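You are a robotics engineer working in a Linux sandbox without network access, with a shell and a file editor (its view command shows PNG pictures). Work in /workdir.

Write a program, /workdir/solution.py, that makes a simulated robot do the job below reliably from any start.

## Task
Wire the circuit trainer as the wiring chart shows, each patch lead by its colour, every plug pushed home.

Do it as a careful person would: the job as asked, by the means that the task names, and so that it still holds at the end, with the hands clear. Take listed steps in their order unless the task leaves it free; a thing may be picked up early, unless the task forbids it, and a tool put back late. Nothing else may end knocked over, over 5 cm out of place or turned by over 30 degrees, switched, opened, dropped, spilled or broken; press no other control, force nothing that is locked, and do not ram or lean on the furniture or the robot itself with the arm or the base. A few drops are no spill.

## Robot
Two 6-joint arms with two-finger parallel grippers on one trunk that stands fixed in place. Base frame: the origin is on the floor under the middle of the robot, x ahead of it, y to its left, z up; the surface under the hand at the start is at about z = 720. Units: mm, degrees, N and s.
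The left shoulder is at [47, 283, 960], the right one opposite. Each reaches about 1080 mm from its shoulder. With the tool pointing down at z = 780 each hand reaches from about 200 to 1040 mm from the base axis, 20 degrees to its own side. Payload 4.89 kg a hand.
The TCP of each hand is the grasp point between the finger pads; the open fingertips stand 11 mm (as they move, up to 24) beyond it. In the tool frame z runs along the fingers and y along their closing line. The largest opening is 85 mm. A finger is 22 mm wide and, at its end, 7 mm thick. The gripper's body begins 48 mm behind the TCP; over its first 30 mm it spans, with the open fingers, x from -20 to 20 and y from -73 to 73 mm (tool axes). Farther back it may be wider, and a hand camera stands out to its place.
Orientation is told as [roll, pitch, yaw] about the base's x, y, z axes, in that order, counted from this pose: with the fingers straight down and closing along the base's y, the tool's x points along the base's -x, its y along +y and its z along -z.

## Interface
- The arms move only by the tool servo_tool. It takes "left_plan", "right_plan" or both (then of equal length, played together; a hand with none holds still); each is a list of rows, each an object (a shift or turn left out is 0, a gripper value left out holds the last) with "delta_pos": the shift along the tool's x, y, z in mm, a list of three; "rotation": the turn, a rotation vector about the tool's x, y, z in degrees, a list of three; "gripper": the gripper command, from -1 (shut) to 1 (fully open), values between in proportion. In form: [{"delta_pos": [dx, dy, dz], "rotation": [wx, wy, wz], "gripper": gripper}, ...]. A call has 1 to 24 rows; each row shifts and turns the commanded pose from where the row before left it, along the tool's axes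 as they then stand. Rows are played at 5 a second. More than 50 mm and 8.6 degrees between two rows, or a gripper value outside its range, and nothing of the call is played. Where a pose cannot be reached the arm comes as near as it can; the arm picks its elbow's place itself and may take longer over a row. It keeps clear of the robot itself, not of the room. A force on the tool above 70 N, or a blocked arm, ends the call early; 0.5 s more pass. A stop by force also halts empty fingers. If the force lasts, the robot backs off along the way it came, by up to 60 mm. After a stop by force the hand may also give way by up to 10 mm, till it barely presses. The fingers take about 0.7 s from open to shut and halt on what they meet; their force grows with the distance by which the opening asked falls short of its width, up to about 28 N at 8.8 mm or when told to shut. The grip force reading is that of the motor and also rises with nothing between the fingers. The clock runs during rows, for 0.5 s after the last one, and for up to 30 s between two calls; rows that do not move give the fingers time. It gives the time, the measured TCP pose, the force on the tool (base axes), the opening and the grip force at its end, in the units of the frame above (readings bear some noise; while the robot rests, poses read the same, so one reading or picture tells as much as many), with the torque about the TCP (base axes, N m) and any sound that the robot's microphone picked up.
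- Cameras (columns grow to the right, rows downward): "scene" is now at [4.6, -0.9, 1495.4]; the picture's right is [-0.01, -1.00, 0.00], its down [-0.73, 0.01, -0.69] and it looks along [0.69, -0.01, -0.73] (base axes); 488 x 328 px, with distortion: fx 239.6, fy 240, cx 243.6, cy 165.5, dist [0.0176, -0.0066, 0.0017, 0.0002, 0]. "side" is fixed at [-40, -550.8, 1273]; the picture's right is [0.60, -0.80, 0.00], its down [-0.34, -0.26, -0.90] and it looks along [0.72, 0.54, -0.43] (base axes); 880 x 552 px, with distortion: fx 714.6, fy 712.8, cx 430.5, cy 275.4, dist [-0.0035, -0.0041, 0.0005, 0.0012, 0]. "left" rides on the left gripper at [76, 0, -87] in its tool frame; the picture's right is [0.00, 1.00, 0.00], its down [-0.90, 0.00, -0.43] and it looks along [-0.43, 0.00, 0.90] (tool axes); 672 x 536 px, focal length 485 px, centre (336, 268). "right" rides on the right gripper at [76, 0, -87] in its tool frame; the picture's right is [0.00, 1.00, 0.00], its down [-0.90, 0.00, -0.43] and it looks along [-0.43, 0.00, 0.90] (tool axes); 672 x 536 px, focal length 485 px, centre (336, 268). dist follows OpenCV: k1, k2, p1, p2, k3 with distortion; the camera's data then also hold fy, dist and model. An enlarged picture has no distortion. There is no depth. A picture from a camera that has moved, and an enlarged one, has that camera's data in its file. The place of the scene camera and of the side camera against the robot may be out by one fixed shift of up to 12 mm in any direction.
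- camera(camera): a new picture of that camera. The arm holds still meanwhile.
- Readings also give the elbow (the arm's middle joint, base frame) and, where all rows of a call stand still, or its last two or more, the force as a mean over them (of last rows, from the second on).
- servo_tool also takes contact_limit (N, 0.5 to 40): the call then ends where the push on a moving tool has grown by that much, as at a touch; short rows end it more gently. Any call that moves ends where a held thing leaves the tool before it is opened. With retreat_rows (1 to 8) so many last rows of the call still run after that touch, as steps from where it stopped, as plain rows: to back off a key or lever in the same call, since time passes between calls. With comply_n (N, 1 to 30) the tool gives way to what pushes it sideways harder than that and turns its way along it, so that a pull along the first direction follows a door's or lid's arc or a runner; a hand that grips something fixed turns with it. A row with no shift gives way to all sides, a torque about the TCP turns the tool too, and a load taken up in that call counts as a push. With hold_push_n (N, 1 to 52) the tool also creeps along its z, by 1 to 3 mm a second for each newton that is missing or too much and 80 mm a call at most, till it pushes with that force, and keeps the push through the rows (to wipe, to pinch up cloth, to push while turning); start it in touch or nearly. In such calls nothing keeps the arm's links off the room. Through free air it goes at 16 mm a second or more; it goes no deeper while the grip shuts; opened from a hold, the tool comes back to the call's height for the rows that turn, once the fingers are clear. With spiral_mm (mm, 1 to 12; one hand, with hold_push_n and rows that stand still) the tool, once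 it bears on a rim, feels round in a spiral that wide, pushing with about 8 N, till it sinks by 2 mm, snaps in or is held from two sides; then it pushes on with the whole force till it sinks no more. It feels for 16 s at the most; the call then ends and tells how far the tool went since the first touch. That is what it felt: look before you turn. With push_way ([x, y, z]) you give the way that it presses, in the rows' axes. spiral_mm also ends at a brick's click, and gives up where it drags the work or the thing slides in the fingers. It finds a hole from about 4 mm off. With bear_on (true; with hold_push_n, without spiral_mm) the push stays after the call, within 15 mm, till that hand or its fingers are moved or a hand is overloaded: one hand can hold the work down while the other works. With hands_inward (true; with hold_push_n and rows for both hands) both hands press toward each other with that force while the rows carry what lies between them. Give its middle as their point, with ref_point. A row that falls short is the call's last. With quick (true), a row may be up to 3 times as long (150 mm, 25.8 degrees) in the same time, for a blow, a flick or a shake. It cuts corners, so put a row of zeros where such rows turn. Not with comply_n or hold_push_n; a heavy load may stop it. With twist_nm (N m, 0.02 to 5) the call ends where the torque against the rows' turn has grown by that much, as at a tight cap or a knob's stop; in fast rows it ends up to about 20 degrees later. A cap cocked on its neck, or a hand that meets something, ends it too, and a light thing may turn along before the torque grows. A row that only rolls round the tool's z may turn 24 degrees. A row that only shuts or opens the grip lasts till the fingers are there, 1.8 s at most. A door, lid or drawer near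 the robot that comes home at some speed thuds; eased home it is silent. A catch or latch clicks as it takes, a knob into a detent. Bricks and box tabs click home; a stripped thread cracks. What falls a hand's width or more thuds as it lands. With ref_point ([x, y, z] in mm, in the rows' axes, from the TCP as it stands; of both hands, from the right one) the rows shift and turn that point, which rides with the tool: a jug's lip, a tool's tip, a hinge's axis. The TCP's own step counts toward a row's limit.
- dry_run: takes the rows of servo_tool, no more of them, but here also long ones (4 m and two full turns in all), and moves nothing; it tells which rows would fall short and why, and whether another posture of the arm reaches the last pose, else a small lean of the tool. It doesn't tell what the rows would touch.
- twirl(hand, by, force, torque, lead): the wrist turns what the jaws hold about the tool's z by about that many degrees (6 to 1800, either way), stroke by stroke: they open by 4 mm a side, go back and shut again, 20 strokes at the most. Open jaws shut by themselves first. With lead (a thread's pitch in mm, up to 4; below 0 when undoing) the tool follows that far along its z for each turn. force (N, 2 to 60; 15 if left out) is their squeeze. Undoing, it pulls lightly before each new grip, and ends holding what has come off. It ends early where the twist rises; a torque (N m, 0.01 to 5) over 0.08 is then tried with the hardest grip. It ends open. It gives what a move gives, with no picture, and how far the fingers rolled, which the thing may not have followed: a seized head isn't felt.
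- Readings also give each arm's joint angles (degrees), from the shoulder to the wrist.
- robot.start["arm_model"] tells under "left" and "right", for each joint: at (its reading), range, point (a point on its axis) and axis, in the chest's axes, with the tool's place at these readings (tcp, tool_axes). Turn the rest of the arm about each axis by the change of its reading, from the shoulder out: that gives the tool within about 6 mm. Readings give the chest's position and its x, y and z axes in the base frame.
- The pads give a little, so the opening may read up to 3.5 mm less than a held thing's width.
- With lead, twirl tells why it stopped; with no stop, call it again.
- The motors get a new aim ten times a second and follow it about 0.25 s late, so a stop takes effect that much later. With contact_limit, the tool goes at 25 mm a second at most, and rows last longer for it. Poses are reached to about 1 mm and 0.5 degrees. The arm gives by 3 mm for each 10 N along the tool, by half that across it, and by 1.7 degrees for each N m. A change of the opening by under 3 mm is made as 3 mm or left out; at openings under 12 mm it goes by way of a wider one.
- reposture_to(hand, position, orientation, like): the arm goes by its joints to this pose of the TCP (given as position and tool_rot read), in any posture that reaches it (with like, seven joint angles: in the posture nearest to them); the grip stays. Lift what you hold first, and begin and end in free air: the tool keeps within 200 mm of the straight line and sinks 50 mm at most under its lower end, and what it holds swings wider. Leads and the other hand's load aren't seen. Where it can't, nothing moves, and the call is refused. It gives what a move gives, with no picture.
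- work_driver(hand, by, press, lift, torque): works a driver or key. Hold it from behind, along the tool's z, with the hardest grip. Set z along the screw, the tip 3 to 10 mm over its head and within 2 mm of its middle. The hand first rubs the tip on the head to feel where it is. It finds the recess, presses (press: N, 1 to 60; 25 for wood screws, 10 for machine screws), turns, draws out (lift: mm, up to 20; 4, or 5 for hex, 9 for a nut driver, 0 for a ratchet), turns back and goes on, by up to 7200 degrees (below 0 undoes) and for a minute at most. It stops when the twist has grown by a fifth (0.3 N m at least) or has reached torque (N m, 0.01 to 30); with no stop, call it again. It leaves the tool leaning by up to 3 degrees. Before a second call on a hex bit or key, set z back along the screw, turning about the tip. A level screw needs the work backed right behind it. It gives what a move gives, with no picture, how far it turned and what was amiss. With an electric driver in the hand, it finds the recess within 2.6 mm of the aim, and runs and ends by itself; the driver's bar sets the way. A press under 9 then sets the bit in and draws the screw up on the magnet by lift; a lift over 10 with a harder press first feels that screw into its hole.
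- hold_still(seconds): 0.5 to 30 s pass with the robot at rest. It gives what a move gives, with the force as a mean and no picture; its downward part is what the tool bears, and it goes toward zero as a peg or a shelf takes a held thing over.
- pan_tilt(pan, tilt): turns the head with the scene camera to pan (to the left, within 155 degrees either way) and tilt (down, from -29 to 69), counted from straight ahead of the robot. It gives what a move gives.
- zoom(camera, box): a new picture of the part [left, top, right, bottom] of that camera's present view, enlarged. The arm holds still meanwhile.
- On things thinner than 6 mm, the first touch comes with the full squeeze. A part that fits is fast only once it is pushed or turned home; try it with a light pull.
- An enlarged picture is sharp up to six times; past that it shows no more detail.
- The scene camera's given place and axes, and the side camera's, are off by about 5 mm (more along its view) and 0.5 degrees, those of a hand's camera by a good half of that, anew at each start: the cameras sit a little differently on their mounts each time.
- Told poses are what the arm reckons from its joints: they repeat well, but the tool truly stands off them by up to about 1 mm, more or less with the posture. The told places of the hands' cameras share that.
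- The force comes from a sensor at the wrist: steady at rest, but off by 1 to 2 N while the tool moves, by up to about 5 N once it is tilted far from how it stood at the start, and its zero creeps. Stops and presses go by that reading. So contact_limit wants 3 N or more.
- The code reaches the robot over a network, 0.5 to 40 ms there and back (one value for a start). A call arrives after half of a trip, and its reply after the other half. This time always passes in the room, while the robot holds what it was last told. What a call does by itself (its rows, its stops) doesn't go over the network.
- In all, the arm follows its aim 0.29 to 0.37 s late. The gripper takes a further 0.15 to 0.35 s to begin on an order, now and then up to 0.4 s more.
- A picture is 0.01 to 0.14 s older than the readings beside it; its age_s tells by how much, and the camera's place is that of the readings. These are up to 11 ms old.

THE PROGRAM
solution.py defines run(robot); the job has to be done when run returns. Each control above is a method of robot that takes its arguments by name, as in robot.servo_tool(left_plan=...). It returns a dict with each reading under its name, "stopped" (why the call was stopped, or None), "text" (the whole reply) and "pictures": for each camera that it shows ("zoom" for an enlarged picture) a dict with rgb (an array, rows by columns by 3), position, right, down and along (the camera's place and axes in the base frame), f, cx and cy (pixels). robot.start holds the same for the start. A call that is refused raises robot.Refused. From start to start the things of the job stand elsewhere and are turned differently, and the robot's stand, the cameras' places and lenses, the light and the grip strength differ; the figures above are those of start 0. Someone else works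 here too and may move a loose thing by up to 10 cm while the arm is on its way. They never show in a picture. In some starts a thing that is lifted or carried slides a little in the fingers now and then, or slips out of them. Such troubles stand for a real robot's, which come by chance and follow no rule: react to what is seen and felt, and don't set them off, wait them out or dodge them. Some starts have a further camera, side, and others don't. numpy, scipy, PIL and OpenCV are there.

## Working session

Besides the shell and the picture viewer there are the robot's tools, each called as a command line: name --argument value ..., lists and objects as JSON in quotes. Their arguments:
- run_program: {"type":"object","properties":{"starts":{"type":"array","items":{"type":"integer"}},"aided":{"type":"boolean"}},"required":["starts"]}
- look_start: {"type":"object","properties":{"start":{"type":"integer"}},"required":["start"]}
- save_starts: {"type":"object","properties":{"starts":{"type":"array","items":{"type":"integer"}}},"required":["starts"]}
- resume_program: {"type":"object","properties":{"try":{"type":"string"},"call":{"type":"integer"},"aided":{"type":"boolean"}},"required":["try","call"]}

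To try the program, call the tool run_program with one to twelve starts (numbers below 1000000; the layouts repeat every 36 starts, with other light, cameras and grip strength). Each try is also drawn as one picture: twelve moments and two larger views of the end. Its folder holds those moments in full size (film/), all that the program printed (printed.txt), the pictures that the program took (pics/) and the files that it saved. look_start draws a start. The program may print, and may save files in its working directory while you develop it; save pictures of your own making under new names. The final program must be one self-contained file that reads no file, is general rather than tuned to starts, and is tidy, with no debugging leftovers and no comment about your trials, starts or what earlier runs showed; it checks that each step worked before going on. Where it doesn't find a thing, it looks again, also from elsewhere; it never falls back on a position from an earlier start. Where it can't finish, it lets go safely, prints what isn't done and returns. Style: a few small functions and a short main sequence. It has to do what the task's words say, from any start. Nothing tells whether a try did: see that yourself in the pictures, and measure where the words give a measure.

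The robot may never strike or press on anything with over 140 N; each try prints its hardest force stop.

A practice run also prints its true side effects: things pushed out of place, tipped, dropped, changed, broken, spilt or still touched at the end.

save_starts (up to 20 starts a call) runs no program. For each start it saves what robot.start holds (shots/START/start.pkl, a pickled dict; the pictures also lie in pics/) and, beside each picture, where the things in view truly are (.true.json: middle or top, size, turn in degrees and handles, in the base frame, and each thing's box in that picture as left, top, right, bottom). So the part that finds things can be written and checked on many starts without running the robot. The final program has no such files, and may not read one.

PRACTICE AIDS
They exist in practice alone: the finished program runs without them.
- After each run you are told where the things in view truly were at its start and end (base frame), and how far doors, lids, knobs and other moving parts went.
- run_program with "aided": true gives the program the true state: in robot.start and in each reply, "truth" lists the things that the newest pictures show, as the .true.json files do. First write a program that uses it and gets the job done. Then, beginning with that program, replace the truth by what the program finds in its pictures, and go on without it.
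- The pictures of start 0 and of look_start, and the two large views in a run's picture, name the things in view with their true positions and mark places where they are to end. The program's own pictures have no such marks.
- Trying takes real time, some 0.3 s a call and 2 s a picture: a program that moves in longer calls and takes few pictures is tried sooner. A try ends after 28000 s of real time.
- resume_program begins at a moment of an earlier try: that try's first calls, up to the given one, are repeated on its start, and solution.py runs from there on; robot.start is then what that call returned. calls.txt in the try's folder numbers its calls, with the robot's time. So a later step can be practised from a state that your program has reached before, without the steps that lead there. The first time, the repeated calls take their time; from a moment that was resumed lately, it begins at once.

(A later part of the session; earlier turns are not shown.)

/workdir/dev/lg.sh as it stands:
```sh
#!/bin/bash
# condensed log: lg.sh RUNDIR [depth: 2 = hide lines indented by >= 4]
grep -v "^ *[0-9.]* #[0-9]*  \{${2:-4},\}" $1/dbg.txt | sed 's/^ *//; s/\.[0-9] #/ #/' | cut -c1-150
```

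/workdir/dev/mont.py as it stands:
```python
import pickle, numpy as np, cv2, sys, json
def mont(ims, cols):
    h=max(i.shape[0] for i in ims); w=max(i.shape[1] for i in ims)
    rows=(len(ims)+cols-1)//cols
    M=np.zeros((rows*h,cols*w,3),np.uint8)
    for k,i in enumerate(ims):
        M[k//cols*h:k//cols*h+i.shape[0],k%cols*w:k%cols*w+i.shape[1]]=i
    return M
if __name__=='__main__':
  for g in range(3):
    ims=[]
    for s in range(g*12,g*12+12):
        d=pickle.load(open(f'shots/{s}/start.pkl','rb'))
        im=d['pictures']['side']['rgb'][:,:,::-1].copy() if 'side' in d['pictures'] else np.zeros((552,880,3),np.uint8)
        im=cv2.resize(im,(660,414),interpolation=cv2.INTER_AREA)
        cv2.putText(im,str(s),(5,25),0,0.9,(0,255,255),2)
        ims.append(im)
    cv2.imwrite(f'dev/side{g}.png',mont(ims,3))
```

```bash
cd /workdir && cat src/g_job.py dev/dbg.py
```

```text
# ---------------------------------------------------------------- the job

# A plan without a terminal only moves its plug into the open. The anchor is the lead's other end.
Plan = namedtuple("Plan", "cost hand plug grasp terminal anchor")

# Where to look for plugs, in the kit's frame.
REGIONS = [(60, 290), (60, -290), (-120, 260), (-120, -260), (-80, 0), (130, 110), (130, -110),
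           (200, 340), (200, -340), (20, 480), (20, -480), (-280, 0)]


def merged(leads, but=None):
    return np.concatenate([np.zeros((1, 3))] + [points for colour, points in leads.items() if colour != but])


class Job:
    """The state of the work: what is wired, where loose plugs were last seen and what has been tried."""

    def __init__(self, robot):
        self.robot, self.hands = robot, [Hand(robot, side) for side in SIDE]
        self.hand, self.room, self.wiring, self.on_panel, self.home = self.hands[0], None, {}, {}, set()
        self.last_seen, self.failed, self.moves, self.sweeps, self.presses = {}, [], Counter(), Counter(), Counter()

    def get_ready(self):
        for hand in self.hands:
            hand.move(hand.rest)
        self.room = find_room(self.robot)
        for hand in self.hands:
            self.switch_to(hand)
            calibrate(hand, self.room)
        self.wiring = read_chart(self.hand, self.room)
        self.check_panel()

    def switch_to(self, hand):
        if hand is not self.hand:
            self.hand.park(self.room)
        self.hand, self.room.kit = hand, hand.kit or self.room.kit

    def ends(self, colour=None):
        return {name for lead, ends in self.wiring.items() for name in ends if colour in (None, lead)}

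    def wanted(self, colour=None):
        """The terminals that still lack their plug."""
        return self.ends(colour) - self.room.plugged

    def follow_kit(self, views):
        """Finds the kit anew if none of its sockets is where it was."""
        sockets = self.room.kit.world(SOCKETS)
        if not any(norm(centre - sockets[index]) < 2.5 for view in views for index, centre in seen_sockets(view, self.room.kit)):
            found = find_panel(views[0], self.room.kit, (105, 105, 15))
            if not found:
                raise Trouble("the trainer is not where it was")
            self.room.kit = self.hands[0].kit = self.hands[1].kit = found[0]

    def check_panel(self):
        """Looks at which plugs stand in their sockets, how deep, and at how the cords lie over the panel."""
        room = self.room
        views = self.hand.survey(room, room.kit.point([-5, 0, 0]), 370)
        if len(views) < 3:
            raise Trouble("the panel could not be looked at")
        self.follow_kit(views)
        room.prints = room.prints or printed_places(views, room)
        self.on_panel = lead_points(views, room, room.kit.point([-50, 0, 0]), 190, 150, step=3.0)
        for colour, name in ((colour, name) for colour in COLOURS for name in self.wiring[colour]):
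            filled, plug = standing_plug(views, room, colour, name)
            offset = plug.centre - room.socket(name) - PLUG_HALF * UP
            if filled < 0.5:
                room.plugged.discard(name)
            elif filled > 0.85 and plug.score > 0.62 and norm(offset[:2]) < 2.5 and offset[2] < PIN_LENGTH - 1.5:
                room.plugged.add(name)
                if offset[2] > 4.5:
                    self.home.discard(name)
        self.home &= room.plugged

    def covering(self, colour, name):
        """The points of other leads that lie over a terminal. On a disc of its own colour a cord only shows at the rim."""
        socket, ink = self.room.socket(name), TERMINAL_INKS[TERMINALS.index(name)]
        return np.concatenate([points[(norm((points - socket)[:, :2]) < 7 + 7 * (lead == ink)) & (points[:, 2] < socket[2] + 45)]
                               for lead, points in self.on_panel.items() if lead != colour])

    def failures(self, plug):
        return [plan for plan in self.failed if norm(plan.plug.centre - plug.centre) < 12]

    def doubt(self, plan):
        """The cost of a plan's likeness to those that failed, and of a plug that hardly showed."""
        again = [1 + alike(plan.grasp, old.grasp, 181) + 5 * alike(plan.grasp, old.grasp, 25) for old in self.failures(plan.plug)]
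        return sum(again) + 15 * max(0.55 - plan.plug.score, 0)

    def loose_plugs(self, views, colour, spot):
        """A lead's loose plugs in these views; a faint one no longer counts where taking it has failed."""
        plugs = [plug for plug in find_plugs(views, self.room, colour, spot, 170)
                 if plug.score > min(0.3 + 0.12 * len(self.failures(plug)), 0.5)][:len(self.wanted(colour))]
        if plugs:
            self.last_seen[colour] = np.mean([plug.centre for plug in plugs], 0)
        return plugs

    def hovers(self, hand, colour, held, axes, terminal):
        return hovers(hand, self.room, held, axes, terminal, merged(self.on_panel, colour), self.wanted())

    def workable(self, plan, colour):
        """Whether the hand has a clear way to the plan's grasp, and on to its terminal."""
        hand, grasp, room, above = plan.hand, plan.grasp, self.room, self.room.kit.p[2] + CARRY_HEIGHT
        probes, held, ready = hand_points(grasp.opening), plan.plug.within(grasp.pose), grasp.pose.back(50)
        closing_in = stretch(ready, grasp.pose, 6)
        path = room.clearance(hand.arm, closing_in, probes).min() > 0.6 and hand.route(room, ready, above=above, probes=probes)
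        if not path:
            return False
        if plan.terminal and not any(hand.route(room, pose, grasp.pose.shifted(35 * UP), above, np.r_[probes, held.surface])
                                     for _, pose in self.hovers(hand, colour, held, grasp.pose.R, plan.terminal)[:3]):
            return False
        self.switch_to(hand)
        return hand.reaches(stack([path, grasp.pose]))

    def seating_plans(self, colour, plug, anchor, leads):
        for hand in self.hands:
            across = 0.01 * max(-SIDE[hand.side] * plug.centre[1], 0) + (hand is not self.hand)
            for grasp, terminal in product(seating_grasps(hand, self.room, plug, leads), self.wanted(colour)):
                far = 0.03 * max(norm(self.room.socket(terminal) - anchor) - 200, 0) * (len(self.wanted(colour)) > 1)
                for cost, _ in self.hovers(hand, colour, plug.within(grasp.pose), grasp.pose.R, terminal)[:1]:
                    yield Plan(grasp.cost + cost + far + across + 6 * self.presses[terminal], hand, plug, grasp, terminal, anchor)

    def best_plan(self, views, colour, plugs):
        """The cheapest way to go on with a lead: setting a plug in, or moving it into the open. None if there is none."""
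        room, plans = self.room, []
        seated = [room.socket(name) for name in self.ends(colour) & room.plugged]
        for plug in plugs:
            anchor = (seated + [other.centre for other in plugs if other is not plug] + [plug.centre])[0]
            points = lead_points(views, room, plug.centre, 120, 110, plug)
            plans += self.seating_plans(colour, plug, anchor, merged(points))
            plans += [Plan(grasp.cost + 8 + 4 * self.moves[colour], self.hand, plug, grasp, None, anchor)
                      for grasp in moving_grasps(self.hand, room, plug, points[colour], merged(points))]
        plans.sort(key=lambda plan: plan.cost + self.doubt(plan))
        return next((plan for plan in plans if self.workable(plan, colour)), None)

    def search(self, colour):
        """Looks for a lead's loose plugs, first where they were last seen, until there is a plan for one."""
        room, spots = self.room, [self.room.kit.point([x, y, BOARD_Z]) for x, y in REGIONS]
        if colour in self.last_seen:
            spots = sorted(spots + [self.last_seen[colour]], key=lambda spot: norm(spot - self.last_seen[colour]))
        for spot in spots:
            self.switch_to(self.hands[int(room.kit.local(spot[None])[0, 1] < 0)])
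            views = self.hand.survey(room, spot)
            if len(views) < 3:
                continue
            for other in set(COLOURS) - set(self.last_seen) - {colour}:
                self.loose_plugs(views, other, spot)
            plugs = self.loose_plugs(views, colour, spot)
            plan = self.best_plan(views, colour, plugs)
            if plugs and not (plan and plan.plug.score > 0.6 and norm(plan.plug.centre - spot) < 130):
                for plug in [plan.plug] if plan else plugs:
                    views += self.hand.survey(room, plug.centre, 240, 3, FURTHER_VIEWPOINTS)
                plan = self.best_plan(views, colour, self.loose_plugs(views, colour, self.last_seen[colour]))
            if plan:
                return plan, views
        raise Trouble("no loose plug could be found and reached")

    def seat(self, colour, plan, held):
        """Carries a held plug over its socket, sets it in and lets go."""
        hand, room, above = self.hand, self.room, self.room.kit.p[2] + CARRY_HEIGHT
        poses = [pose for _, pose in self.hovers(hand, colour, held, hand.aim.R, plan.terminal)]
        hand.go(hand.way(room, poses, above), contact_limit=GUARD)
        set_in(hand, room, find_in_hand(hand, room, colour, held), plan.terminal)
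        room.plugged.add(plan.terminal)
        self.moves[colour] = self.presses[plan.terminal] = 0
        let_go(hand, 22.0)

    def move_aside(self, colour, plan, held, views):
        """Lays a held plug in the open, where it is easy to take again."""
        room, slack = self.room, plan.grasp.slack
        below = (underside(room, plan.plug) if slack < 45 else -UP) @ plan.grasp.pose.R
        leads = lead_points(views, room, room.kit.point([-90, 250 * SIDE[views[0].side], BOARD_Z]), 130, 35, step=3.5)
        leads = np.r_[merged(leads, colour), merged(self.on_panel, colour)]
        poses = resting_poses(self.hand, room, held, below, plan.anchor, 210 - slack / 2, leads, 2 * self.moves[colour])
        self.moves[colour] += 1
        lay_down(self.hand, room, poses, slack)

    def carry_out(self, colour, plan, views):
        """Takes a plug and seats it; if that is not the plan, or fails, lays it in the open."""
        self.failed.append(plan)
        held = take(self.hand, self.room, colour, plan.plug, plan.grasp)
        other_end = self.home & self.ends(colour)
        self.home -= other_end  # it has to be pressed again if the carrying goes wrong
        try:
            if plan.terminal:
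                self.seat(colour, plan, held)
        finally:
            if self.hand.holds:
                self.move_aside(colour, plan, held, views)
            here = self.hand.pose.point(held.centre)
            drawn = unit(plan.anchor - here) * min(norm(plan.anchor - here), 240)
            self.last_seen[colour] = here + drawn * (plan.terminal in self.room.plugged)
        self.home |= other_end
        self.failed.pop()

    def unpressed(self, colour):
        return self.ends(colour) & self.room.plugged - self.home

    def advance(self, colour):
        """One step with a lead: its sockets are cleared of cords, or a plug is set in and pressed home."""
        room, others = self.room, merged(self.on_panel, colour)
        for name in self.wanted(colour):
            if len(self.covering(colour, name)) > 2 and self.sweeps[name] < 3:
                self.sweeps[name] += 1
                return sweep_aside(self.hand, room, name, self.covering(colour, name), others, 2 * (self.sweeps[name] - 1))
        for _ in range(3):
            if not self.unpressed(colour):
                self.carry_out(colour, *self.search(colour))
        for name in self.unpressed(colour):
            self.press(colour, name)

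    def press(self, colour, name):
        """Presses a plug home. One that is gone, or has twice refused, counts as loose again."""
        self.presses[name] += 1
        proud = press_home(self.hand, self.room, name, merged(self.on_panel, colour))
        if abs(proud) < 2.2:
            self.presses[name] = 0
            return self.home.add(name)
        if proud < 0 or self.presses[name] >= 2:
            self.room.plugged.remove(name)
            self.last_seen[colour], self.sweeps[name] = self.room.socket(name), 0
        raise Trouble("the plug did not go home in socket " + name)

    def get_clear(self):
        """Lowers and lets go of whatever is held, and lifts the hand away."""
        hand, top = self.hand, self.room.kit.p[2] + CARRY_HEIGHT
        if hand.holds:
            way = stretch(hand.aim, hand.aim.shifted(-250 * UP), 5)
            free = np.cumprod(self.room.clearance(hand.arm, way, hand.probes) > 4) > 0
            if free.any():
                hand.follow(way.pick(free), contact_limit=4)
        hand.grip(22.0 if hand.holds else hand.opening)
        if hand.aim.p[2] < top:
            hand.move(hand.aim.back(35), step=10, contact_limit=GUARD)
            hand.move(hand.aim.shifted(max(top - hand.aim.p[2], 0) * UP), step=20, contact_limit=GUARD)

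    def attempt(self, step, *arguments):
        try:
            step(*arguments)
        except (Trouble, self.robot.Refused) as trouble:
            print("Trying again:", trouble)
            self.get_clear()

    def wire(self, colour):
        for _ in range(7):
            if not self.ends(colour) <= self.home:
                self.attempt(self.advance, colour)
                self.attempt(self.check_panel)

    def inner_first(self):
        """The leads from the middle of the panel outwards, so that no cord is strung across an empty socket."""
        return sorted(COLOURS, key=lambda colour: sum(abs(SOCKETS[TERMINALS.index(name), 1]) for name in self.wiring[colour]))


def run(robot):
    job = Job(robot)
    try:
        job.get_ready()
    except (Trouble, robot.Refused) as trouble:
        print("Not done, no lead is wired:", trouble)
        return
    for colour in 3 * job.inner_first():
        job.wire(colour)
    job.attempt(job.hand.park, job.room)
    missing = sorted(job.ends() - job.home)
    print("Not done, no plug is home in " + ", ".join(missing) if missing else "All leads are wired.")


import pickle, time, builtins, traceback, os
np.set_printoptions(suppress=True, precision=2, linewidth=200)
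LOG = open('dbg.txt', 'w')
DBG = {'t': 0.0, 'n': 0, 'truth': [], 'views': [], 'events': []}
LAST = [None, 0]
def print(*a, **k):
    if a and str(a[0]).startswith('Trying'):
        LAST[1] = LAST[1] + 1 if LAST[0] == DBG['n'] else 0; LAST[0] = DBG['n']
        if LAST[1] > 3: return
    builtins.print('%6.1f #%d' % (DBG['t'], DBG['n']), *[round(float(x), 2) if isinstance(x, (float, np.floating)) else x for x in a], file=LOG, flush=True)
class Spy:
    def __init__(self, robot): self.r = robot; self.start = robot.start; self.Refused = robot.Refused
    def __getattr__(self, name):
        def call(**k):
            r = getattr(self.r, name)(**k)
            DBG['t'] = r.get('t', DBG['t']); DBG['n'] += 1; DBG['text'] = r['text']
            if r.get('pictures') and 'truth' in r: DBG['truth'] = r['truth']
            if 'heard' in r['text']: print('      heard' if 'snap' in r['text'] else '  heard', r['text'].split('heard')[1][:40].split('\n')[0])
            if r.get('stopped') and 'force on the tool changed' not in r['stopped']: print('  STOP', r['stopped'][:100])
            return r
        return call
_vi = View.__init__
def _view_init(self, picture, hand=None):
    _vi(self, picture, hand); self.id = len(DBG['views']); self.truth = DBG['truth']; self.t = DBG['t']
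    DBG['views'].append(dict({k: v for k, v in vars(self).items() if k != 'maps'}, told=tuple(self.told), camera=tuple(self.camera),
        rgb=cv2.imencode('.jpg', np.asarray(picture['rgb'], np.uint8), [1, 98, cv2.IMWRITE_JPEG_SAMPLING_FACTOR, cv2.IMWRITE_JPEG_SAMPLING_FACTOR_444])[1]))
View.__init__ = _view_init
def plain(x):
    if isinstance(x, View): return x.id
    if isinstance(x, Room): return ('Room', tuple(x.kit), tuple(x.chart), set(x.plugged), x.prints)
    if isinstance(x, Hand): return ('Hand', x.side, tuple(x.aim), x.opening, x.load)
    if isinstance(x, Job): return ('Job', plain(x.room), plain(x.on_panel), plain(x.failed), dict(x.moves), plain(x.hand))
    if isinstance(x, (Pose, Plug, Grasp, Plan)): return (type(x).__name__,) + tuple(plain(y) for y in x)
    if isinstance(x, (list, tuple)): return [plain(y) for y in x]
    if isinstance(x, dict): return {k: plain(v) for k, v in x.items()}
    return x
def truth_of(view, colour, plug):
    T = [t for t in view.truth if t['name'] == colour + ' patch plug']
    if not T: return ''
    t = min(T, key=lambda t: norm(plug.centre + 7 * plug.pin - t['centre']))
    return 'err %.0f' % norm(plug.centre + 7 * plug.pin - t['centre'])
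def spy(owner, name, after=None, before=None):
    f = owner[name] if isinstance(owner, dict) else getattr(owner, name)
    def g(*a, **k):
        e = dict(name=name, t=DBG['t'], n=DBG['n'], args=plain(a), v=len(DBG['views'])); DBG['events'].append(e); e['i'] = len(DBG['events']) - 1
        if before: before(e, *a)
        r = f(*a, **k); e['out'] = plain(r)
        if after: after(e, r, *a)
        return r
    if isinstance(owner, dict): owner[name] = g
    else: setattr(owner, name, g)
def ints(v): return ','.join('%.0f' % x for x in v)
def _lp(e, r, job, views, colour, spot):
    K = job.room.kit
    print('e%d' % e['i'], colour, 'v%d+%d' % (views[0].id, len(views)), '@' + ints(K.local(spot[None])[0, :2]), ' | '.join('%s pin %s s%.2f %s' % (ints(K.local(p.centre[None])[0]), ints(10 * p.pin @ K.R), p.score, truth_of(views[-1], colour, p)) for p in r))
def _co(e, job, colour, plan, *a):
    h = plan.plug.within(plan.grasp.pose)
    print('e%d PLAN' % e['i'], plan.hand.side[0], colour, ints(job.room.kit.local(plan.plug.centre[None])[0]), '->', plan.terminal, 'slack %.0f' % plan.grasp.slack if plan.grasp.slack else 'lean %d' % np.degrees(np.arctan2(h.pin[0], h.pin[2])),
          'cost %.1f/%.1f tilt %d' % (plan.cost, plan.grasp.cost, between(plan.grasp.pose.R[:, 2], -UP)))
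def _cp(e, r, job):
    near = {n: len(job.covering(c, n)) for c in COLOURS for n in job.wanted(c)}
    print('e%d PANEL v%d' % (e['i'], e['v']), 'home', ''.join(n + ' ' for n in sorted(job.home)), ''.join('PROUD ' + n for n in job.room.plugged - job.home), ' '.join('cov %s:%d' % x for x in near.items() if x[1]))
def _sp(e, r, views, room, colour, name):
    if name in room.plugged or r[0] > 0.2: print('      stand', name, 'fill %.2f s%.2f' % (r[0], r[1].score), (r[1].centre - room.socket(name) - 17 * UP).round(1))
def _la(e, r, hand, room, colour, plug, *a):
    class V: truth = DBG['truth']
    print('    look e%d v%d' % (e['i'], e['v']), ((r.centre - plug.centre) @ hand.pose.R).round(1), 'ang %.0f s%.2f' % (between(r.pin, plug.pin), r.score), truth_of(V, colour, r))
spy(Job, 'loose_plugs', _lp); spy(Job, 'carry_out', before=_co); spy(Job, 'best_plan'); spy(Job, 'check_panel', _cp)
G = globals(); spy(G, 'look_again', _la); spy(G, 'standing_plug', _sp)
spy(G, 'sweep_aside', before=lambda e, hand, room, name, *a: print('e%d SWEEP' % e['i'], name))
def _si(e, r, hand, room, held, name):
    d = hand.pose.point(held.tip) - room.socket(name); y = hand.pose.R[:, 1]
    print('  set in', name, 'pecks', (DBG['n'] - e['n'] - 1) // 3, 'at %.1f %.1f depth %.1f' % (d @ np.cross(y, UP), d @ y, -d[2]), 'boot', ints(10 * hand.pose.R @ held.boot @ room.kit.R))
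spy(G, 'set_in', _si)
spy(G, 'let_go', before=lambda e, hand, opening: opening == 28 and print('  laid at', ints(hand.kit.local(hand.pose.p[None])[0]), 'tilt %d' % between(hand.pose.R[:, 2], -UP)))
_play = Hand.play
def play(self, rows, **k):
    r = _play(self, rows, **k)
    if self.opening == 0 and (abs(self.force[2]) > 10 or 'gripper' in rows[0]): print('      force', self.force, 'z %.1f' % (self.pose.p[2] - self.kit.p[2] - 58.1), 'w', self.width)
    return r
Hand.play = play
_go = Hand.go
def go(self, path, **k):
    _go(self, path, **k)
    d = self.aim.p - path.p[-1]
    if norm(d) > 1.5: print('    drift', d.round(1))
Hand.go = go
_reaches = Hand.reaches
def reaches(self, path):
    r = _reaches(self, path)
    if not r: print('    dry:', DBG['text'][:200].replace('\n', ' '))
    return r
Hand.reaches = reaches
_run = run
def run(robot):
    t0 = time.time()
    try: _run(Spy(robot))
    except Exception: print(traceback.format_exc()); builtins.print(traceback.format_exc()[-300:])
    print('real %.0f cpu %.0f' % (time.time() - t0, time.process_time()))
    pickle.dump(dict(DBG, start={k: v for k, v in robot.start.items() if k != 'pictures'}), open('dbg.pkl', 'wb'))
```

```bash
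cd /workdir && dev/lg.sh runs/018_start5 | tail -n +151; echo; dev/lg.sh runs/018_start6; cat runs/018_start5/printed.txt; grep -n "81" runs/018_start5/calls.txt | grep -i "force" | head
```

```text
1974 #1259 e366 PLAN r black -188,-77,-35 -> None slack 47 cost 17.4/5.4 tilt 30
1998 #1268   laid at -149,-66,-1 tilt 30
2014 #1284 e368 black v254+4 @-152,-74 -143,-45,-35 pin 1,-10,-1 s0.66 err 2
2014 #1285 e370 PLAN r black -143,-45,-35 -> None slack 25 cost 21.3/5.3 tilt 42
2041 #1294   laid at -202,-43,-0 tilt 46
2060 #1310 e372 PANEL v258 home 14 95 96 A1 A2 L N   
2070 #1322 e381 black v262+4 @-195,-40 -179,-55,-37 pin -2,-10,-1 s0.59 err 2
2079 #1332 e383 black v262+7 @-179,-55 -179,-55,-36 pin -2,-10,-2 s0.62 err 2
2079 #1333 e385 PLAN r black -179,-55,-36 -> 13 lean 30 cost 21.4/14.7 tilt 51
2099 #1340 Trying again: the fingers did not close on the plug
2119 #1355 e387 PANEL v270 home 14 95 96 A1 A2 L N   
2129 #1367 e396 black v274+4 @-179,-55 -166,-56,-36 pin 3,-10,-1 s0.55 err 2
2139 #1377 e398 black v274+7 @-166,-56 -165,-56,-36 pin 3,-10,-0 s0.60 err 2
2139 #1378 e400 PLAN r black -165,-56,-36 -> 13 lean 29 cost 23.1/16.5 tilt 57
2157 #1386 Trying again: the fingers did not close on the plug
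2178 #1401 e402 PANEL v282 home 14 95 96 A1 A2 L N   
2188 #1413 e411 black v286+4 @-165,-56 -153,-53,-35 pin 7,-7,-2 s0.62 err 2
2188 #1414 e413 PLAN r black -153,-53,-35 -> 13 lean 45 cost 19.0/12.2 tilt 32
2237 #1435   set in 13 pecks 3 at 1.5 0.5 depth 13.6 boot -10,-3,0
2253 #1444   STOP stopped in row 2 (right hand): the force on the tool passed its limit at 81 N (the readings are from
2275 #1464 e418 PANEL v292 home 13 14 95 96 A1 A2 L N   
2280 #1466 All leads are wired.
2280 #1466 real 4096 cpu 169

60 #56 e0 PANEL v14 home   
74 #70 e9 red v18+4 @60,291 65,404,-47 pin 1,-10,1 s0.91 err 1 | 55,290,-11 pin -0,-0,-10 s0.83 err 1
74 #70 e10 yellow v18+4 @60,291 
74 #70 e11 blue v18+4 @60,291 
74 #70 e12 black v18+4 @60,291 110,250,-39 pin -6,8,0 s0.60 err 1 | 125,178,-43 pin -8,-2,6 s0.55 err 14
74 #71 e14 PLAN l black 110,250,-39 -> 96 lean 59 cost 8.7/5.1 tilt 32
115 #85   set in 96 pecks 1 at 0.4 -0.2 depth 9.7 boot 6,-8,-0
141 #105 e19 PANEL v24 home 96   cov 95:1
153 #117 e28 yellow v28+4 @125,178 
153 #117 e29 blue v28+4 @125,178 
153 #117 e30 black v28+4 @125,178 128,179,-45 pin 10,2,-1 s0.62 err 1
153 #118 e32 PLAN l black 128,179,-45 -> None lean -105 cost 12.5/4.5 tilt 22
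186 #128   laid at -123,235,-13 tilt 14
202 #144 e35 yellow v33+4 @-116,247 
202 #144 e36 blue v33+4 @-116,247 
202 #144 e37 black v33+4 @-116,247 -113,246,-30 pin -2,8,-5 s0.75 err 1
202 #145 e39 PLAN l black -113,246,-30 -> 13 lean 29 cost 1.8/0.8 tilt 30
255 #165   set in 13 pecks 3 at 2.9 -0.1 depth 6.7 boot -4,9,-0
277 #185 e44 PANEL v39 home 13 96   cov 95:43
277 #185 e53 SWEEP 95
315 #204 e54 PANEL v43 home 13 96   cov 95:29
315 #204 e63 SWEEP 95
352 #223 e64 PANEL v47 home 13 96   cov 95:18
352 #223 e73 SWEEP 95
391 #242 e74 PANEL v51 home 13 96   cov 95:8
402 #254 e83 yellow v55+4 @60,347 
402 #254 e84 blue v55+4 @60,347 
402 #254 e85 red v55+4 @60,347 65,404,-46 pin 1,-10,0 s0.90 err 1 | 55,290,-11 pin -0,-0,-10 s0.78 err 2
402 #255 e87 PLAN l red 65,404,-46 -> L lean 30 cost 3.0/2.0 tilt 62
450 #269   set in L pecks 1 at 0.2 -0.3 depth 9.5 boot -3,10,-0
474 #290 e92 PANEL v61 home 13 96 L   cov 95:7
485 #302 e101 yellow v65+4 @55,290 
485 #302 e102 blue v65+4 @55,290 
485 #302 e103 red v65+4 @55,290 54,289,-11 pin -0,0,-10 s0.82 err 2
485 #303 e105 PLAN l red 54,289,-11 -> 95 lean 0 cost 1.0/0.7 tilt 0
529 #318   set in 95 pecks 1 at 0.7 -0.0 depth 9.7 boot -9,-4,0
555 #339 e110 PANEL v71 home 13 95 96 L   
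566 #351 e119 blue v75+4 @60,290 
566 #351 e120 yellow v75+4 @60,290 
578 #365 e122 blue v79+4 @58,-291 96,-263,-37 pin 9,5,0 s0.85 err 2 | 96,-321,-37 pin 2,-10,-0 s0.84 err 1
578 #365 e123 yellow v79+4 @58,-291 54,-241,-10 pin 0,0,-10 s0.86 err 1 | 54,-196,-9 pin 0,0,-10 s0.86 err 1
578 #366 e125 PLAN r yellow 54,-241,-10 -> 14 lean 0 cost 0.7/0.7 tilt 1
626 #381   set in 14 pecks 1 at 1.4 0.3 depth 10.5 boot -10,1,0
651 #402 e130 PANEL v85 home 13 14 95 96 L   
661 #414 e139 yellow v89+4 @54,-196 53,-193,-9 pin 0,-1,-10 s0.88 err 1
661 #415 e141 PLAN r yellow 53,-193,-9 -> A1 lean 14 cost 1.4/0.8 tilt 11
697 #429   set in A1 pecks 1 at 0.3 -0.2 depth 11.4 boot -5,9,-0
718 #449 e146 PANEL v95 home 13 14 95 96 A1 L   
729 #461 e155 blue v99+4 @96,-292 96,-321,-37 pin 2,-10,-0 s0.82 err 1 | 95,-263,-38 pin 9,5,0 s0.81 err 2
729 #462 e157 PLAN r blue 96,-321,-37 -> None lean 59 cost 11.1/3.1 tilt 28
761 #473   laid at -46,-280,-13 tilt 33
779 #489 e160 blue v104+4 @-49,-286 -33,-268,-38 pin -7,7,0 s0.84 err 1 | 120,-269,-42 pin 5,-8,-3 s0.83 err 2
790 #499 e162 blue v104+7 @44,-268 -33,-268,-37 pin -7,7,0 s0.85 err 2 | 120,-269,-42 pin 5,-8,-3 s0.83 err 2
790 #500 e164 PLAN r blue 120,-269,-42 -> A2 lean 45 cost 3.6/3.3 tilt 31
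831 #514   set in A2 pecks 1 at -0.4 0.3 depth 14.7 boot -10,-1,-0
860 #537 e169 PANEL v113 home 13 14 95 96 A1 A2 L   
871 #549 e178 blue v117+4 @-33,-268 -33,-232,-37 pin -10,2,-0 s0.85 err 1
871 #550 e180 PLAN r blue -33,-232,-37 -> N lean 29 cost 2.8/1.7 tilt 59
917 #564   set in N pecks 1 at 0.4 0.5 depth 11.8 boot 3,10,-0
940 #585 e185 PANEL v123 home 13 14 95 96 A1 A2 L N   
946 #587 All leads are wired.
946 #587 real 1661 cpu 71
```

```bash
cd /workdir && dev/lg.sh runs/018_start5 9 | awk '{split($2,a,"#"); if (a[2]>=1414) print}'; sed -n 1435,1447p runs/018_start5/calls.txt | cut -c1-200; dev/lg.sh runs/018_start5 9 | grep "stand" | tail -9; dev/lg.sh runs/018_start6 9 | grep "stand" | tail -9
```

```text
2188 #1414 e413 PLAN r black -153,-53,-35 -> 13 lean 45 cost 19.0/12.2 tilt 32
2198 #1418     look e414 v290 [0.3 0.7 0.1] ang 1 s0.85 err 1
2203 #1420       force [-0.1  0.5 -1.1] z -69.2 w 12.8
2217 #1425     look e415 v291 [0.7 0.2 0.8] ang 0 s0.72 err 1
2237 #1435       heard : snap
2237 #1435       force [-1.6  1.8 11.5] z -15.7 w 12.8
2237 #1435   set in 13 pecks 3 at 1.5 0.5 depth 13.6 boot -10,-3,0
2243 #1438       force [-0.2  0.1 -0.5] z 3.6 w 0.0
2246 #1440     drift [-0.  -0.   1.8]
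2249 #1441       force [ 0.9 -1.  12.4] z 0.9 w 0.0
2251 #1442       force [ 1.5  1.1 23.1] z 0.6 w 0.0
2252 #1443       force [ 2.5  2.4 29.5] z 0.0 w 0.0
2253 #1444   STOP stopped in row 2 (right hand): the force on the tool passed its limit at 81 N (the readings are from
2255 #1446       force [-0.6 -1.7 17.2] z -0.7 w 0.0
2257 #1447       force [-1.5 -2.4 25.2] z -0.7 w 0.0
2258 #1448       force [-3.  -3.2 34.7] z -0.9 w 0.0
2259 #1449       force [-5.1 -4.1 44.8] z -1.0 w 0.0
2260 #1450       force [-5.8 -2.5 48.7] z -1.1 w 0.0
2267 #1454     drift [ 0.9  0.1 -1.8]
2275 #1464       stand L fill 1.00 s0.83 [ 0.2 -0.1 -2. ]
2275 #1464       stand 95 fill 1.00 s0.90 [ 0.3 -0.2 -0.4]
2275 #1464       stand 13 fill 0.93 s0.69 [ 0.6  0.4 -1.2]
2275 #1464       stand 96 fill 1.00 s0.80 [ 0.  -0.2 -2.3]
2275 #1464       stand A1 fill 1.00 s0.84 [ 0.   0.  -1.1]
2275 #1464       stand 14 fill 0.92 s0.72 [-0.2  0.3 -1.7]
2275 #1464       stand N fill 1.00 s0.72 [-0.  -0.7 -1.1]
2275 #1464       stand A2 fill 1.00 s0.72 [ 0.1  0.9 -0.6]
2275 #1464 e418 PANEL v292 home 13 14 95 96 A1 A2 L N   
2280 #1466 All leads are wired.
2280 #1466 real 4096 cpu 169
1435 2237.7 s servo_tool
1436 2239.4 s servo_tool
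1437 2241.5 s servo_tool
1438 2243.0 s servo_tool
1439 2243.0 s dry_run
1440 2246.6 s servo_tool
1441 2249.7 s servo_tool
1442 2251.0 s servo_tool
1443 2252.3 s servo_tool
1444 2253.2 s servo_tool
1445 2254.5 s servo_tool
1446 2255.7 s servo_tool
1447 2257.0 s servo_tool
2178 #1401       stand A2 fill 1.00 s0.75 [-0.1  0.9  2.5]
2275 #1464       stand L fill 1.00 s0.83 [ 0.2 -0.1 -2. ]
2275 #1464       stand 95 fill 1.00 s0.90 [ 0.3 -0.2 -0.4]
2275 #1464       stand 13 fill 0.93 s0.69 [ 0.6  0.4 -1.2]
2275 #1464       stand 96 fill 1.00 s0.80 [ 0.  -0.2 -2.3]
2275 #1464       stand A1 fill 1.00 s0.84 [ 0.   0.  -1.1]
2275 #1464       stand 14 fill 0.92 s0.72 [-0.2  0.3 -1.7]
2275 #1464       stand N fill 1.00 s0.72 [-0.  -0.7 -1.1]
2275 #1464       stand A2 fill 1.00 s0.72 [ 0.1  0.9 -0.6]
860 #537       stand A2 fill 1.00 s0.73 [ 0.1  0.4 -1.1]
940 #585       stand L fill 1.00 s0.86 [-0.1 -1.3 -0.1]
940 #585       stand 95 fill 1.00 s0.91 [ 0.2 -0.3 -1.2]
940 #585       stand 13 fill 0.93 s0.87 [ 0.2  0.5 -1.6]
940 #585       stand 96 fill 0.50 s0.69 [ 0.1 -0.7 -1.5]
940 #585       stand A1 fill 0.96 s0.77 [-0.1  1.  -0.7]
940 #585       stand 14 fill 0.95 s0.91 [ 0.1  0.2 -1.4]
940 #585       stand N fill 1.00 s0.73 [-0.5 -1.4  0.6]
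940 #585       stand A2 fill 1.00 s0.83 [-0.4  1.   2. ]
```

```bash
cd /workdir && dev/lg.sh runs/018_start5 9 | awk '{split($2,a,"#"); if ((a[2]>=344 && a[2]<=366)||(a[2]>=459&&a[2]<=491)||(a[2]>=1165&&a[2]<=1192)) print}'; cat dev/load.py dev/t_g.py dev/t_v.py
```

```text
502 #344 e104 PLAN l black -169,165,-38 -> 13 lean 45 cost 13.6/11.4 tilt 44
510 #348     look e105 v79 [0.4 0.3 0.2] ang 0 s0.87 err 1
515 #350       force [2.  0.2 3.7] z -74.5 w 12.8
534 #354     look e106 v80 [ 6.2 -1.2  6.2] ang 1 s0.79 err 9
544 #358   STOP stopped in row 8 (left hand): the held thing left the tool; the commanded pose is now the measured o
544 #358   set in 13 pecks 1 at -0.6 -0.2 depth 12.3 boot 8,-6,0
548 #361       force [ 1.3 -2.3  0.1] z 9.8 w 0.0
556 #365 Trying again: the plug did not go home in socket 13
685 #459 e136 PLAN r black -174,2,-37 -> 13 lean 45 cost 17.3/9.1 tilt 41
694 #463     look e137 v102 [ 0.6 -0.   0.2] ang 1 s0.83 err 1
698 #465       force [0.2 0.5 0.1] z -74.1 w 12.8
713 #469     look e138 v103 [6.2 2.3 6.2] ang 2 s0.74 err 5
740 #483   STOP stopped in row 10 (right hand): the held thing left the tool; the commanded pose is now the measured
740 #483   set in 13 pecks 4 at -0.8 1.7 depth 14.4 boot 7,-7,-0
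744 #486       force [ 2.9 -0.6 -0.5] z 7.3 w 0.0
752 #490 Trying again: the plug did not go home in socket 13
1826 #1165 e344 PLAN l black -152,-28,-38 -> 13 lean 29 cost 21.4/12.2 tilt 59
1836 #1170     look e345 v237 [0.3 1.3 0.3] ang 0 s0.81 err 1
1841 #1172       force [ 1.6 -1.1  0.6] z -79.4 w 12.5
1855 #1176     drift [ 1.1  1.1 -0.6]
1855 #1177     look e346 v238 [-1.  -0.1 -1.8] ang 0 s0.25 err 18
1858 #1178     drift [ 1.2 -0.5  3.4]
1859 #1179       force [ 6.  -2.6 10.7] z -1.0 w 11.9
1859 #1179     drift [ 0.4 -0.5  2.8]
1860 #1180   STOP stopped in row 3 (left hand): the held thing left the tool; the commanded pose is now the measured o
1869 #1184   set in 13 pecks 2 at -1.7 -0.7 depth 12.2 boot 1,-10,0
1874 #1187       force [ 1.6 -0.5 -0.8] z 7.7 w 0.0
1881 #1191 Trying again: the plug did not go home in socket 13
import sys,glob,pickle,time,os
sys.path.insert(0,'/workdir/dev')
from mont import mont
for f in sorted(glob.glob('/workdir/src/*.py')): exec(compile(open(f).read(),f,'exec'))
np.set_printoptions(suppress=True,precision=2,linewidth=180)
def unconv(x):
    if isinstance(x,dict) and 'rgb' in x:
        v=View.__new__(View); v.__dict__.update(x); v.rgb=v.rgb.astype(np.float32); v.told=Pose(*v.told); v.camera=Pose(*v.camera); v.maps={}; return v
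    if isinstance(x,tuple) and len(x)==2 and isinstance(x[0],np.ndarray): return Pose(*x)
    if isinstance(x,list): return [unconv(y) for y in x]
    return x
DATA={int(p.split('start')[1].split('/')[0]):p for p in glob.glob('/workdir/runs/00[89]_*/data.pkl')}
def load(s): return {k:unconv(v) for k,v in pickle.load(open(DATA[s],'rb')).items()}
def bgr(v): return np.ascontiguousarray(v.rgb[:,:,::-1].astype(np.uint8))
def show(ims,cols,sc=1,name='a'):
    cv2.imwrite(f'/workdir/dev/{name}.png',mont([cv2.resize(i,None,fx=sc,fy=sc,interpolation=cv2.INTER_AREA) for i in ims],cols))
def draw(v,plugs,pts=None,cord=None):
    im=bgr(v)
    if pts is not None and len(pts):
        for q in v.project(pts): cv2.circle(im,tuple(q.round().astype(int)),0,(255,255,255),-1)
    for p in plugs:
        for q in v.project(outline(v,p.centre,p.pin)[0]): cv2.circle(im,tuple(q.round().astype(int)),1,(0,255,0),-1)
        for a,b,c in ((p.centre+17*p.pin,p.centre+31*p.pin,(255,0,255)),(p.centre+7*p.pin+7*p.boot,p.centre+7*p.pin+17*p.boot,(255,255,0))):
            cv2.line(im,*[tuple(v.project(x).round().astype(int)) for x in (a,b)],c,1)
    if cord is not None:
        for q in v.project(cord): cv2.circle(im,tuple(q.round().astype(int)),2,(255,0,255),-1)
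    return im
def crop(im,v,p,r):
    c=np.clip(v.project(np.array(p,float)).astype(int),r,[im.shape[1]-r,im.shape[0]-r]); return im[c[1]-r:c[1]+r,c[0]-r:c[0]+r]
def refit_chart(D):
    pl,q=find_marks(D['chart','left'],CHART_RINGS,TABLE_Z,CHART_LEAN,place_of(D['chartpose']),(42,42,9))
    return standing_at(pl,TABLE_Z,CHART_LEAN)
class Run:
    def __init__(s,name):
        s.D=pickle.load(open(f'/workdir/runs/{name}/dbg.pkl','rb')); s.events=s.D['events']; s.cache={}
    def view(s,i):
        x=dict(s.D['views'][i]); v=View.__new__(View); v.__dict__.update(x)
        v.rgb=cv2.imdecode(x['rgb'],1).astype(np.float32); v.told=Pose(*v.told); v.camera=Pose(*v.camera); v.maps={}; return v
    def prints(s,r):
        if 'p' not in s.cache:
            e=[e for e in s.events if e['name']=='check_panel'][0]; s.cache['p']=printed_places([s.view(e['v']+k) for k in range(4)],r)
        return s.cache['p']
    def back(s,x):
        if isinstance(x,tuple) and x and isinstance(x[0],str):
            k=x[0]
            if k=='Room': r=Room(Pose(*x[1]),Pose(*x[2])); r.plugged=set(x[3]); r.prints=x[4] if len(x)>4 else s.prints(r); return r
            if k=='Hand':
                class R: pass
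                rb=R(); rb.start=s.D['start']; rb.dry_run=lambda **k:{'text':'every row is in reach'}; h=Hand(rb,x[1]); h.aim=Pose(*x[2]); h.opening=x[3]; h.load=x[4] if len(x)>4 else h.load; return h
            if k=='Job':
                class R: pass
                rb=R(); rb.start=s.D['start']; j=Job(rb); j.room=s.back(x[1]); j.on_panel=x[2]; j.failed=s.back(x[3]) if len(x)>5 else []; j.moves=Counter(x[4])
                if len(x)>5: h=s.back(x[5]); j.hands=[h if o.side==h.side else o for o in j.hands]; j.hand=h
                for o in j.hands: o.aim=o.aim if len(x)>5 and o is j.hand else o.rest
                j.wiring={'red':('L','95'),'black':('13','96'),'yellow':('A1','14'),'blue':('N','A2')}; return j
            return globals()[k](*[s.back(y) for y in x[1:]])
        if isinstance(x,list): return [s.back(y) for y in x]
        return x
    def lp(s,i):
        e=s.events[i]; job,views,colour,spot=s.back(e['args']); return job,[s.view(k) for k in views],colour,spot,s.back(e.get('out'))
exec(open('/workdir/dev/load.py').read())
# draw the planned grasp's pads and the plug in the views of carry_out events
ims=[]
for name,evs in eval(sys.argv[1]):
  R=Run(name)
  for i in evs:
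    job,colour,plan,views=R.back(R.events[i]['args'])
    for v in [R.view(k) for k in views[:int(sys.argv[2]) if len(sys.argv)>2 else 4]]:
        im=draw(v,[plan.plug]); g=plan.grasp
        for s in (1,-1):
            q=v.project(g.pose.world([[-11,s*g.opening/2,0],[-11,s*g.opening/2,24.4],[11,s*g.opening/2,24.4],[11,s*g.opening/2,0]]))
            cv2.polylines(im,[q.round().astype(np.int32)],False,(255,255,255),1)
        ims.append(cv2.resize(crop(im,v,plan.plug.centre,110),(300,300)))
show(ims,4,1)
exec(open('/workdir/dev/load.py').read())
R=Run(sys.argv[1]); show([cv2.resize(bgr(R.view(i)),(448,358),interpolation=cv2.INTER_AREA) for i in eval(sys.argv[2])],3,float(sys.argv[3]) if len(sys.argv)>3 else 1)
```

```bash
cd /workdir && python dev/t_g.py "[('018_start5',(59,74,104,206,230))]" && dev/lg.sh runs/018_start5 9 | grep -B3 "did not close" | grep -v PLAN | cut -c1-100
```

```text
372 #243     look e60 v52 [-0.2  0.1  0.1] ang 0 s0.82 err 1
377 #245       force [0.3 1.1 6.9] z -73.7 w 0.0
379 #246 Trying again: the fingers did not close on the plug
--
418 #278     look e75 v61 [0.  0.  0.3] ang 1 s0.89 err 1
427 #280       force [-1.5  1.5  4.2] z -77.4 w 0.0
428 #281 Trying again: the fingers did not close on the plug
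--
830 #545 e157 black v113+4 @-203,-77 -204,-36,-38 pin 9,-5,-0 s0.69 err 2
842 #551       force [-0.1 -0.6 -0.4] z -74.9 w 0.0
843 #552 Trying again: the fingers did not close on the plug
--
1061 #690 e204 yellow v141+4 @75,-207 85,-248,-38 pin 4,9,0 s0.81 err 1 | 81,-211,-37 pin 1,10,2 s0.
1073 #696       force [ 2.6 -1.2 -0.6] z -59.4 w 0.0
1075 #697 Trying again: the fingers did not close on the plug
--
1104 #724 e216 yellow v149+4 @83,-230 85,-248,-38 pin 4,9,1 s0.83 err 2 | 81,-211,-38 pin 2,10,-0 s0
1115 #730       force [ 3.1 -0.6  1.6] z -50.7 w 0.0
1116 #731 Trying again: the fingers did not close on the plug
--
1146 #758 e228 yellow v157+4 @83,-230 85,-248,-38 pin 4,9,1 s0.83 err 2 | 81,-211,-38 pin 2,10,-1 s0
1163 #765       force [ 0.9 -0.8 -0.6] z -48.1 w 0.0
1164 #766 Trying again: the fingers did not close on the plug
--
1196 #793 e240 yellow v165+4 @83,-230 85,-248,-38 pin 4,9,0 s0.83 err 2 | 81,-211,-38 pin 2,10,1 s0.
1208 #799       force [-0.4  0.1 -0.8] z -44.8 w 0.0
1209 #800 Trying again: the fingers did not close on the plug
--
2088 #1337     look e386 v269 [1.  0.7 0.6] ang 0 s0.89 err 1
2097 #1339       force [-1.   0.8 -0.8] z -73.5 w 1.7
2099 #1340 Trying again: the fingers did not close on the plug
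--
2151 #1383     look e401 v281 [0.2 1.2 0.4] ang 3 s0.71 err 1
2155 #1385       force [ 0.   0.3 -1.4] z -76.0 w 0.0
2157 #1386 Trying again: the fingers did not close on the plug
```

View /workdir/dev/a.png

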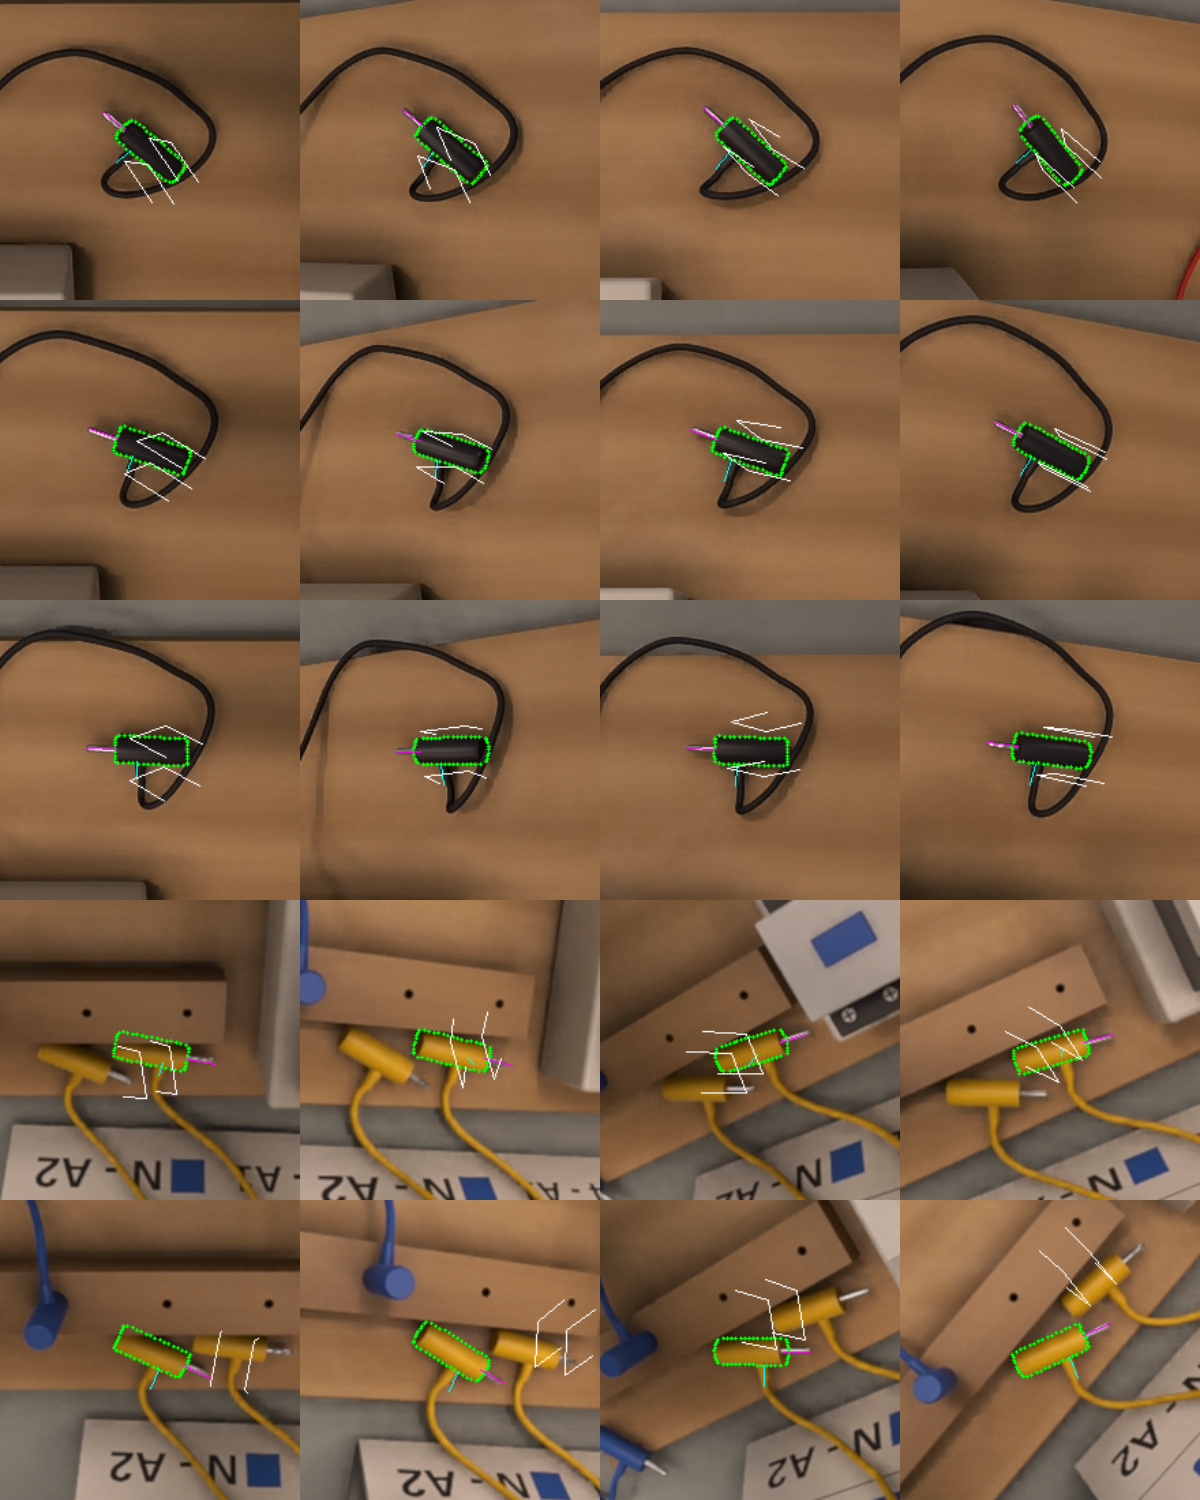

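```bash
cd /workdir && cat dev/t_look.py; python dev/t_look.py "[('018_start5',(106,138,346,415))]"; nproc
```

```text
exec(open('/workdir/dev/load.py').read())
ims=[]
for name,evs in eval(sys.argv[1]):
  R=Run(name)
  for i in evs:
    e=R.events[i]; hand,room,colour,g=R.back(e['args'][:4]); guesses=[g]; seen=R.back(e['out']); v=R.view(e['v'])
    im=draw(v,[seen])
    for q in v.project(outline(v,guesses[0].centre,guesses[0].pin)[0]): cv2.circle(im,tuple(q.round().astype(int)),2,(0,0,255),-1)
    ims.append(cv2.resize(im,(400,400)))
show(ims,4,0.85)
2
```

View /workdir/dev/a.png

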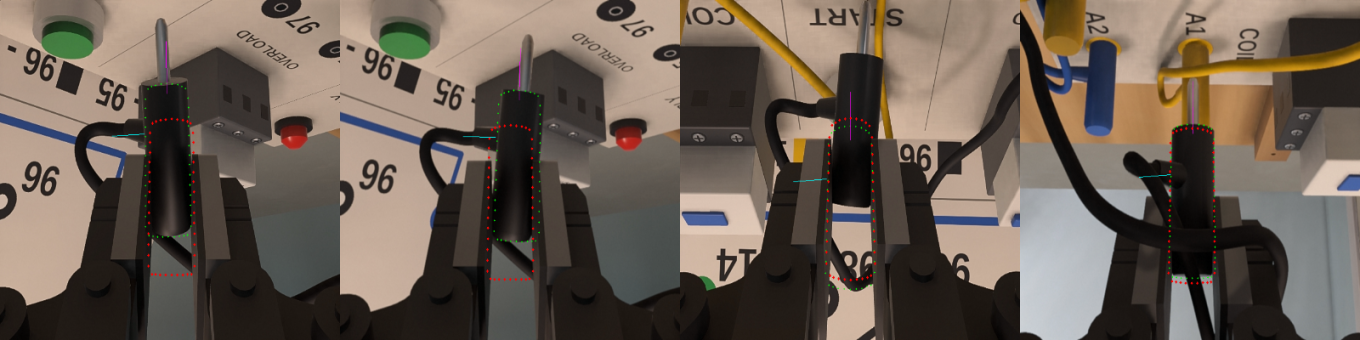

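```bash
cd /workdir && for r in 018_start5 018_start6 015_start4; do grep -E "set in|snap|force.* w 0.0|force.*w 12" runs/$r/dbg.txt | awk '/set in/{printf "\n%s: ", $5; next} /snap/{printf "SNAP "; next} {s=$0; sub(/.*\[/,"",s); split(s,a,"]"); n=split(a[1],f," "); split(a[2],z," "); if (f[3]>10) printf "%.0fN@%s ", f[3], z[2]}'; echo; done
```

```text
SNAP 
96: 10N@-0.3 20N@-0.4 31N@-0.5 42N@-0.5 48N@-0.5 
13: 
13: SNAP 12N@-20.9 
L: 12N@-0.5 23N@-0.5 32N@-0.6 43N@-0.6 47N@-0.6 
95: SNAP 13N@1.1 
14: 17N@2.1 SNAP 22N@-0.4 
A1: SNAP 15N@1.1 
A2: 21N@3.1 SNAP 23N@-0.6 
N: SNAP 13N@1.0 
13: SNAP 12N@-15.7 
13: 12N@0.9 23N@0.6 30N@0.0 17N@-0.7 25N@-0.7 35N@-0.9 45N@-1.0 49N@-1.1 

96: SNAP 15N@0.1 
13: SNAP 13N@-0.5 
L: 24N@3.8 SNAP 24N@-0.5 
95: 24N@3.2 SNAP 27N@-0.6 
14: 24N@4.1 SNAP 26N@-0.3 
A1: SNAP 15N@0.1 SNAP 13N@-22.2 
A2: 13N@0.0 24N@-0.1 37N@-0.1 49N@-0.2 
N: 17N@2.5 SNAP 26N@1.5 

A2: 26N@3.9 SNAP 27N@-0.3 12N@-23.1 
N: SNAP 14N@-0.3 SNAP 
96: 13N@-0.3 24N@-0.4 34N@-0.5 45N@-0.5 49N@-0.6 12N@-17.1 
13: 19N@3.9 SNAP 22N@-0.2 
A1: 
14: SNAP 14N@-0.0 
A1: SNAP 16N@0.2 15N@-17.9 
L: 15N@1.7 SNAP 22N@-0.2 
95: 22N@4.4 SNAP 23N@-0.1 
```

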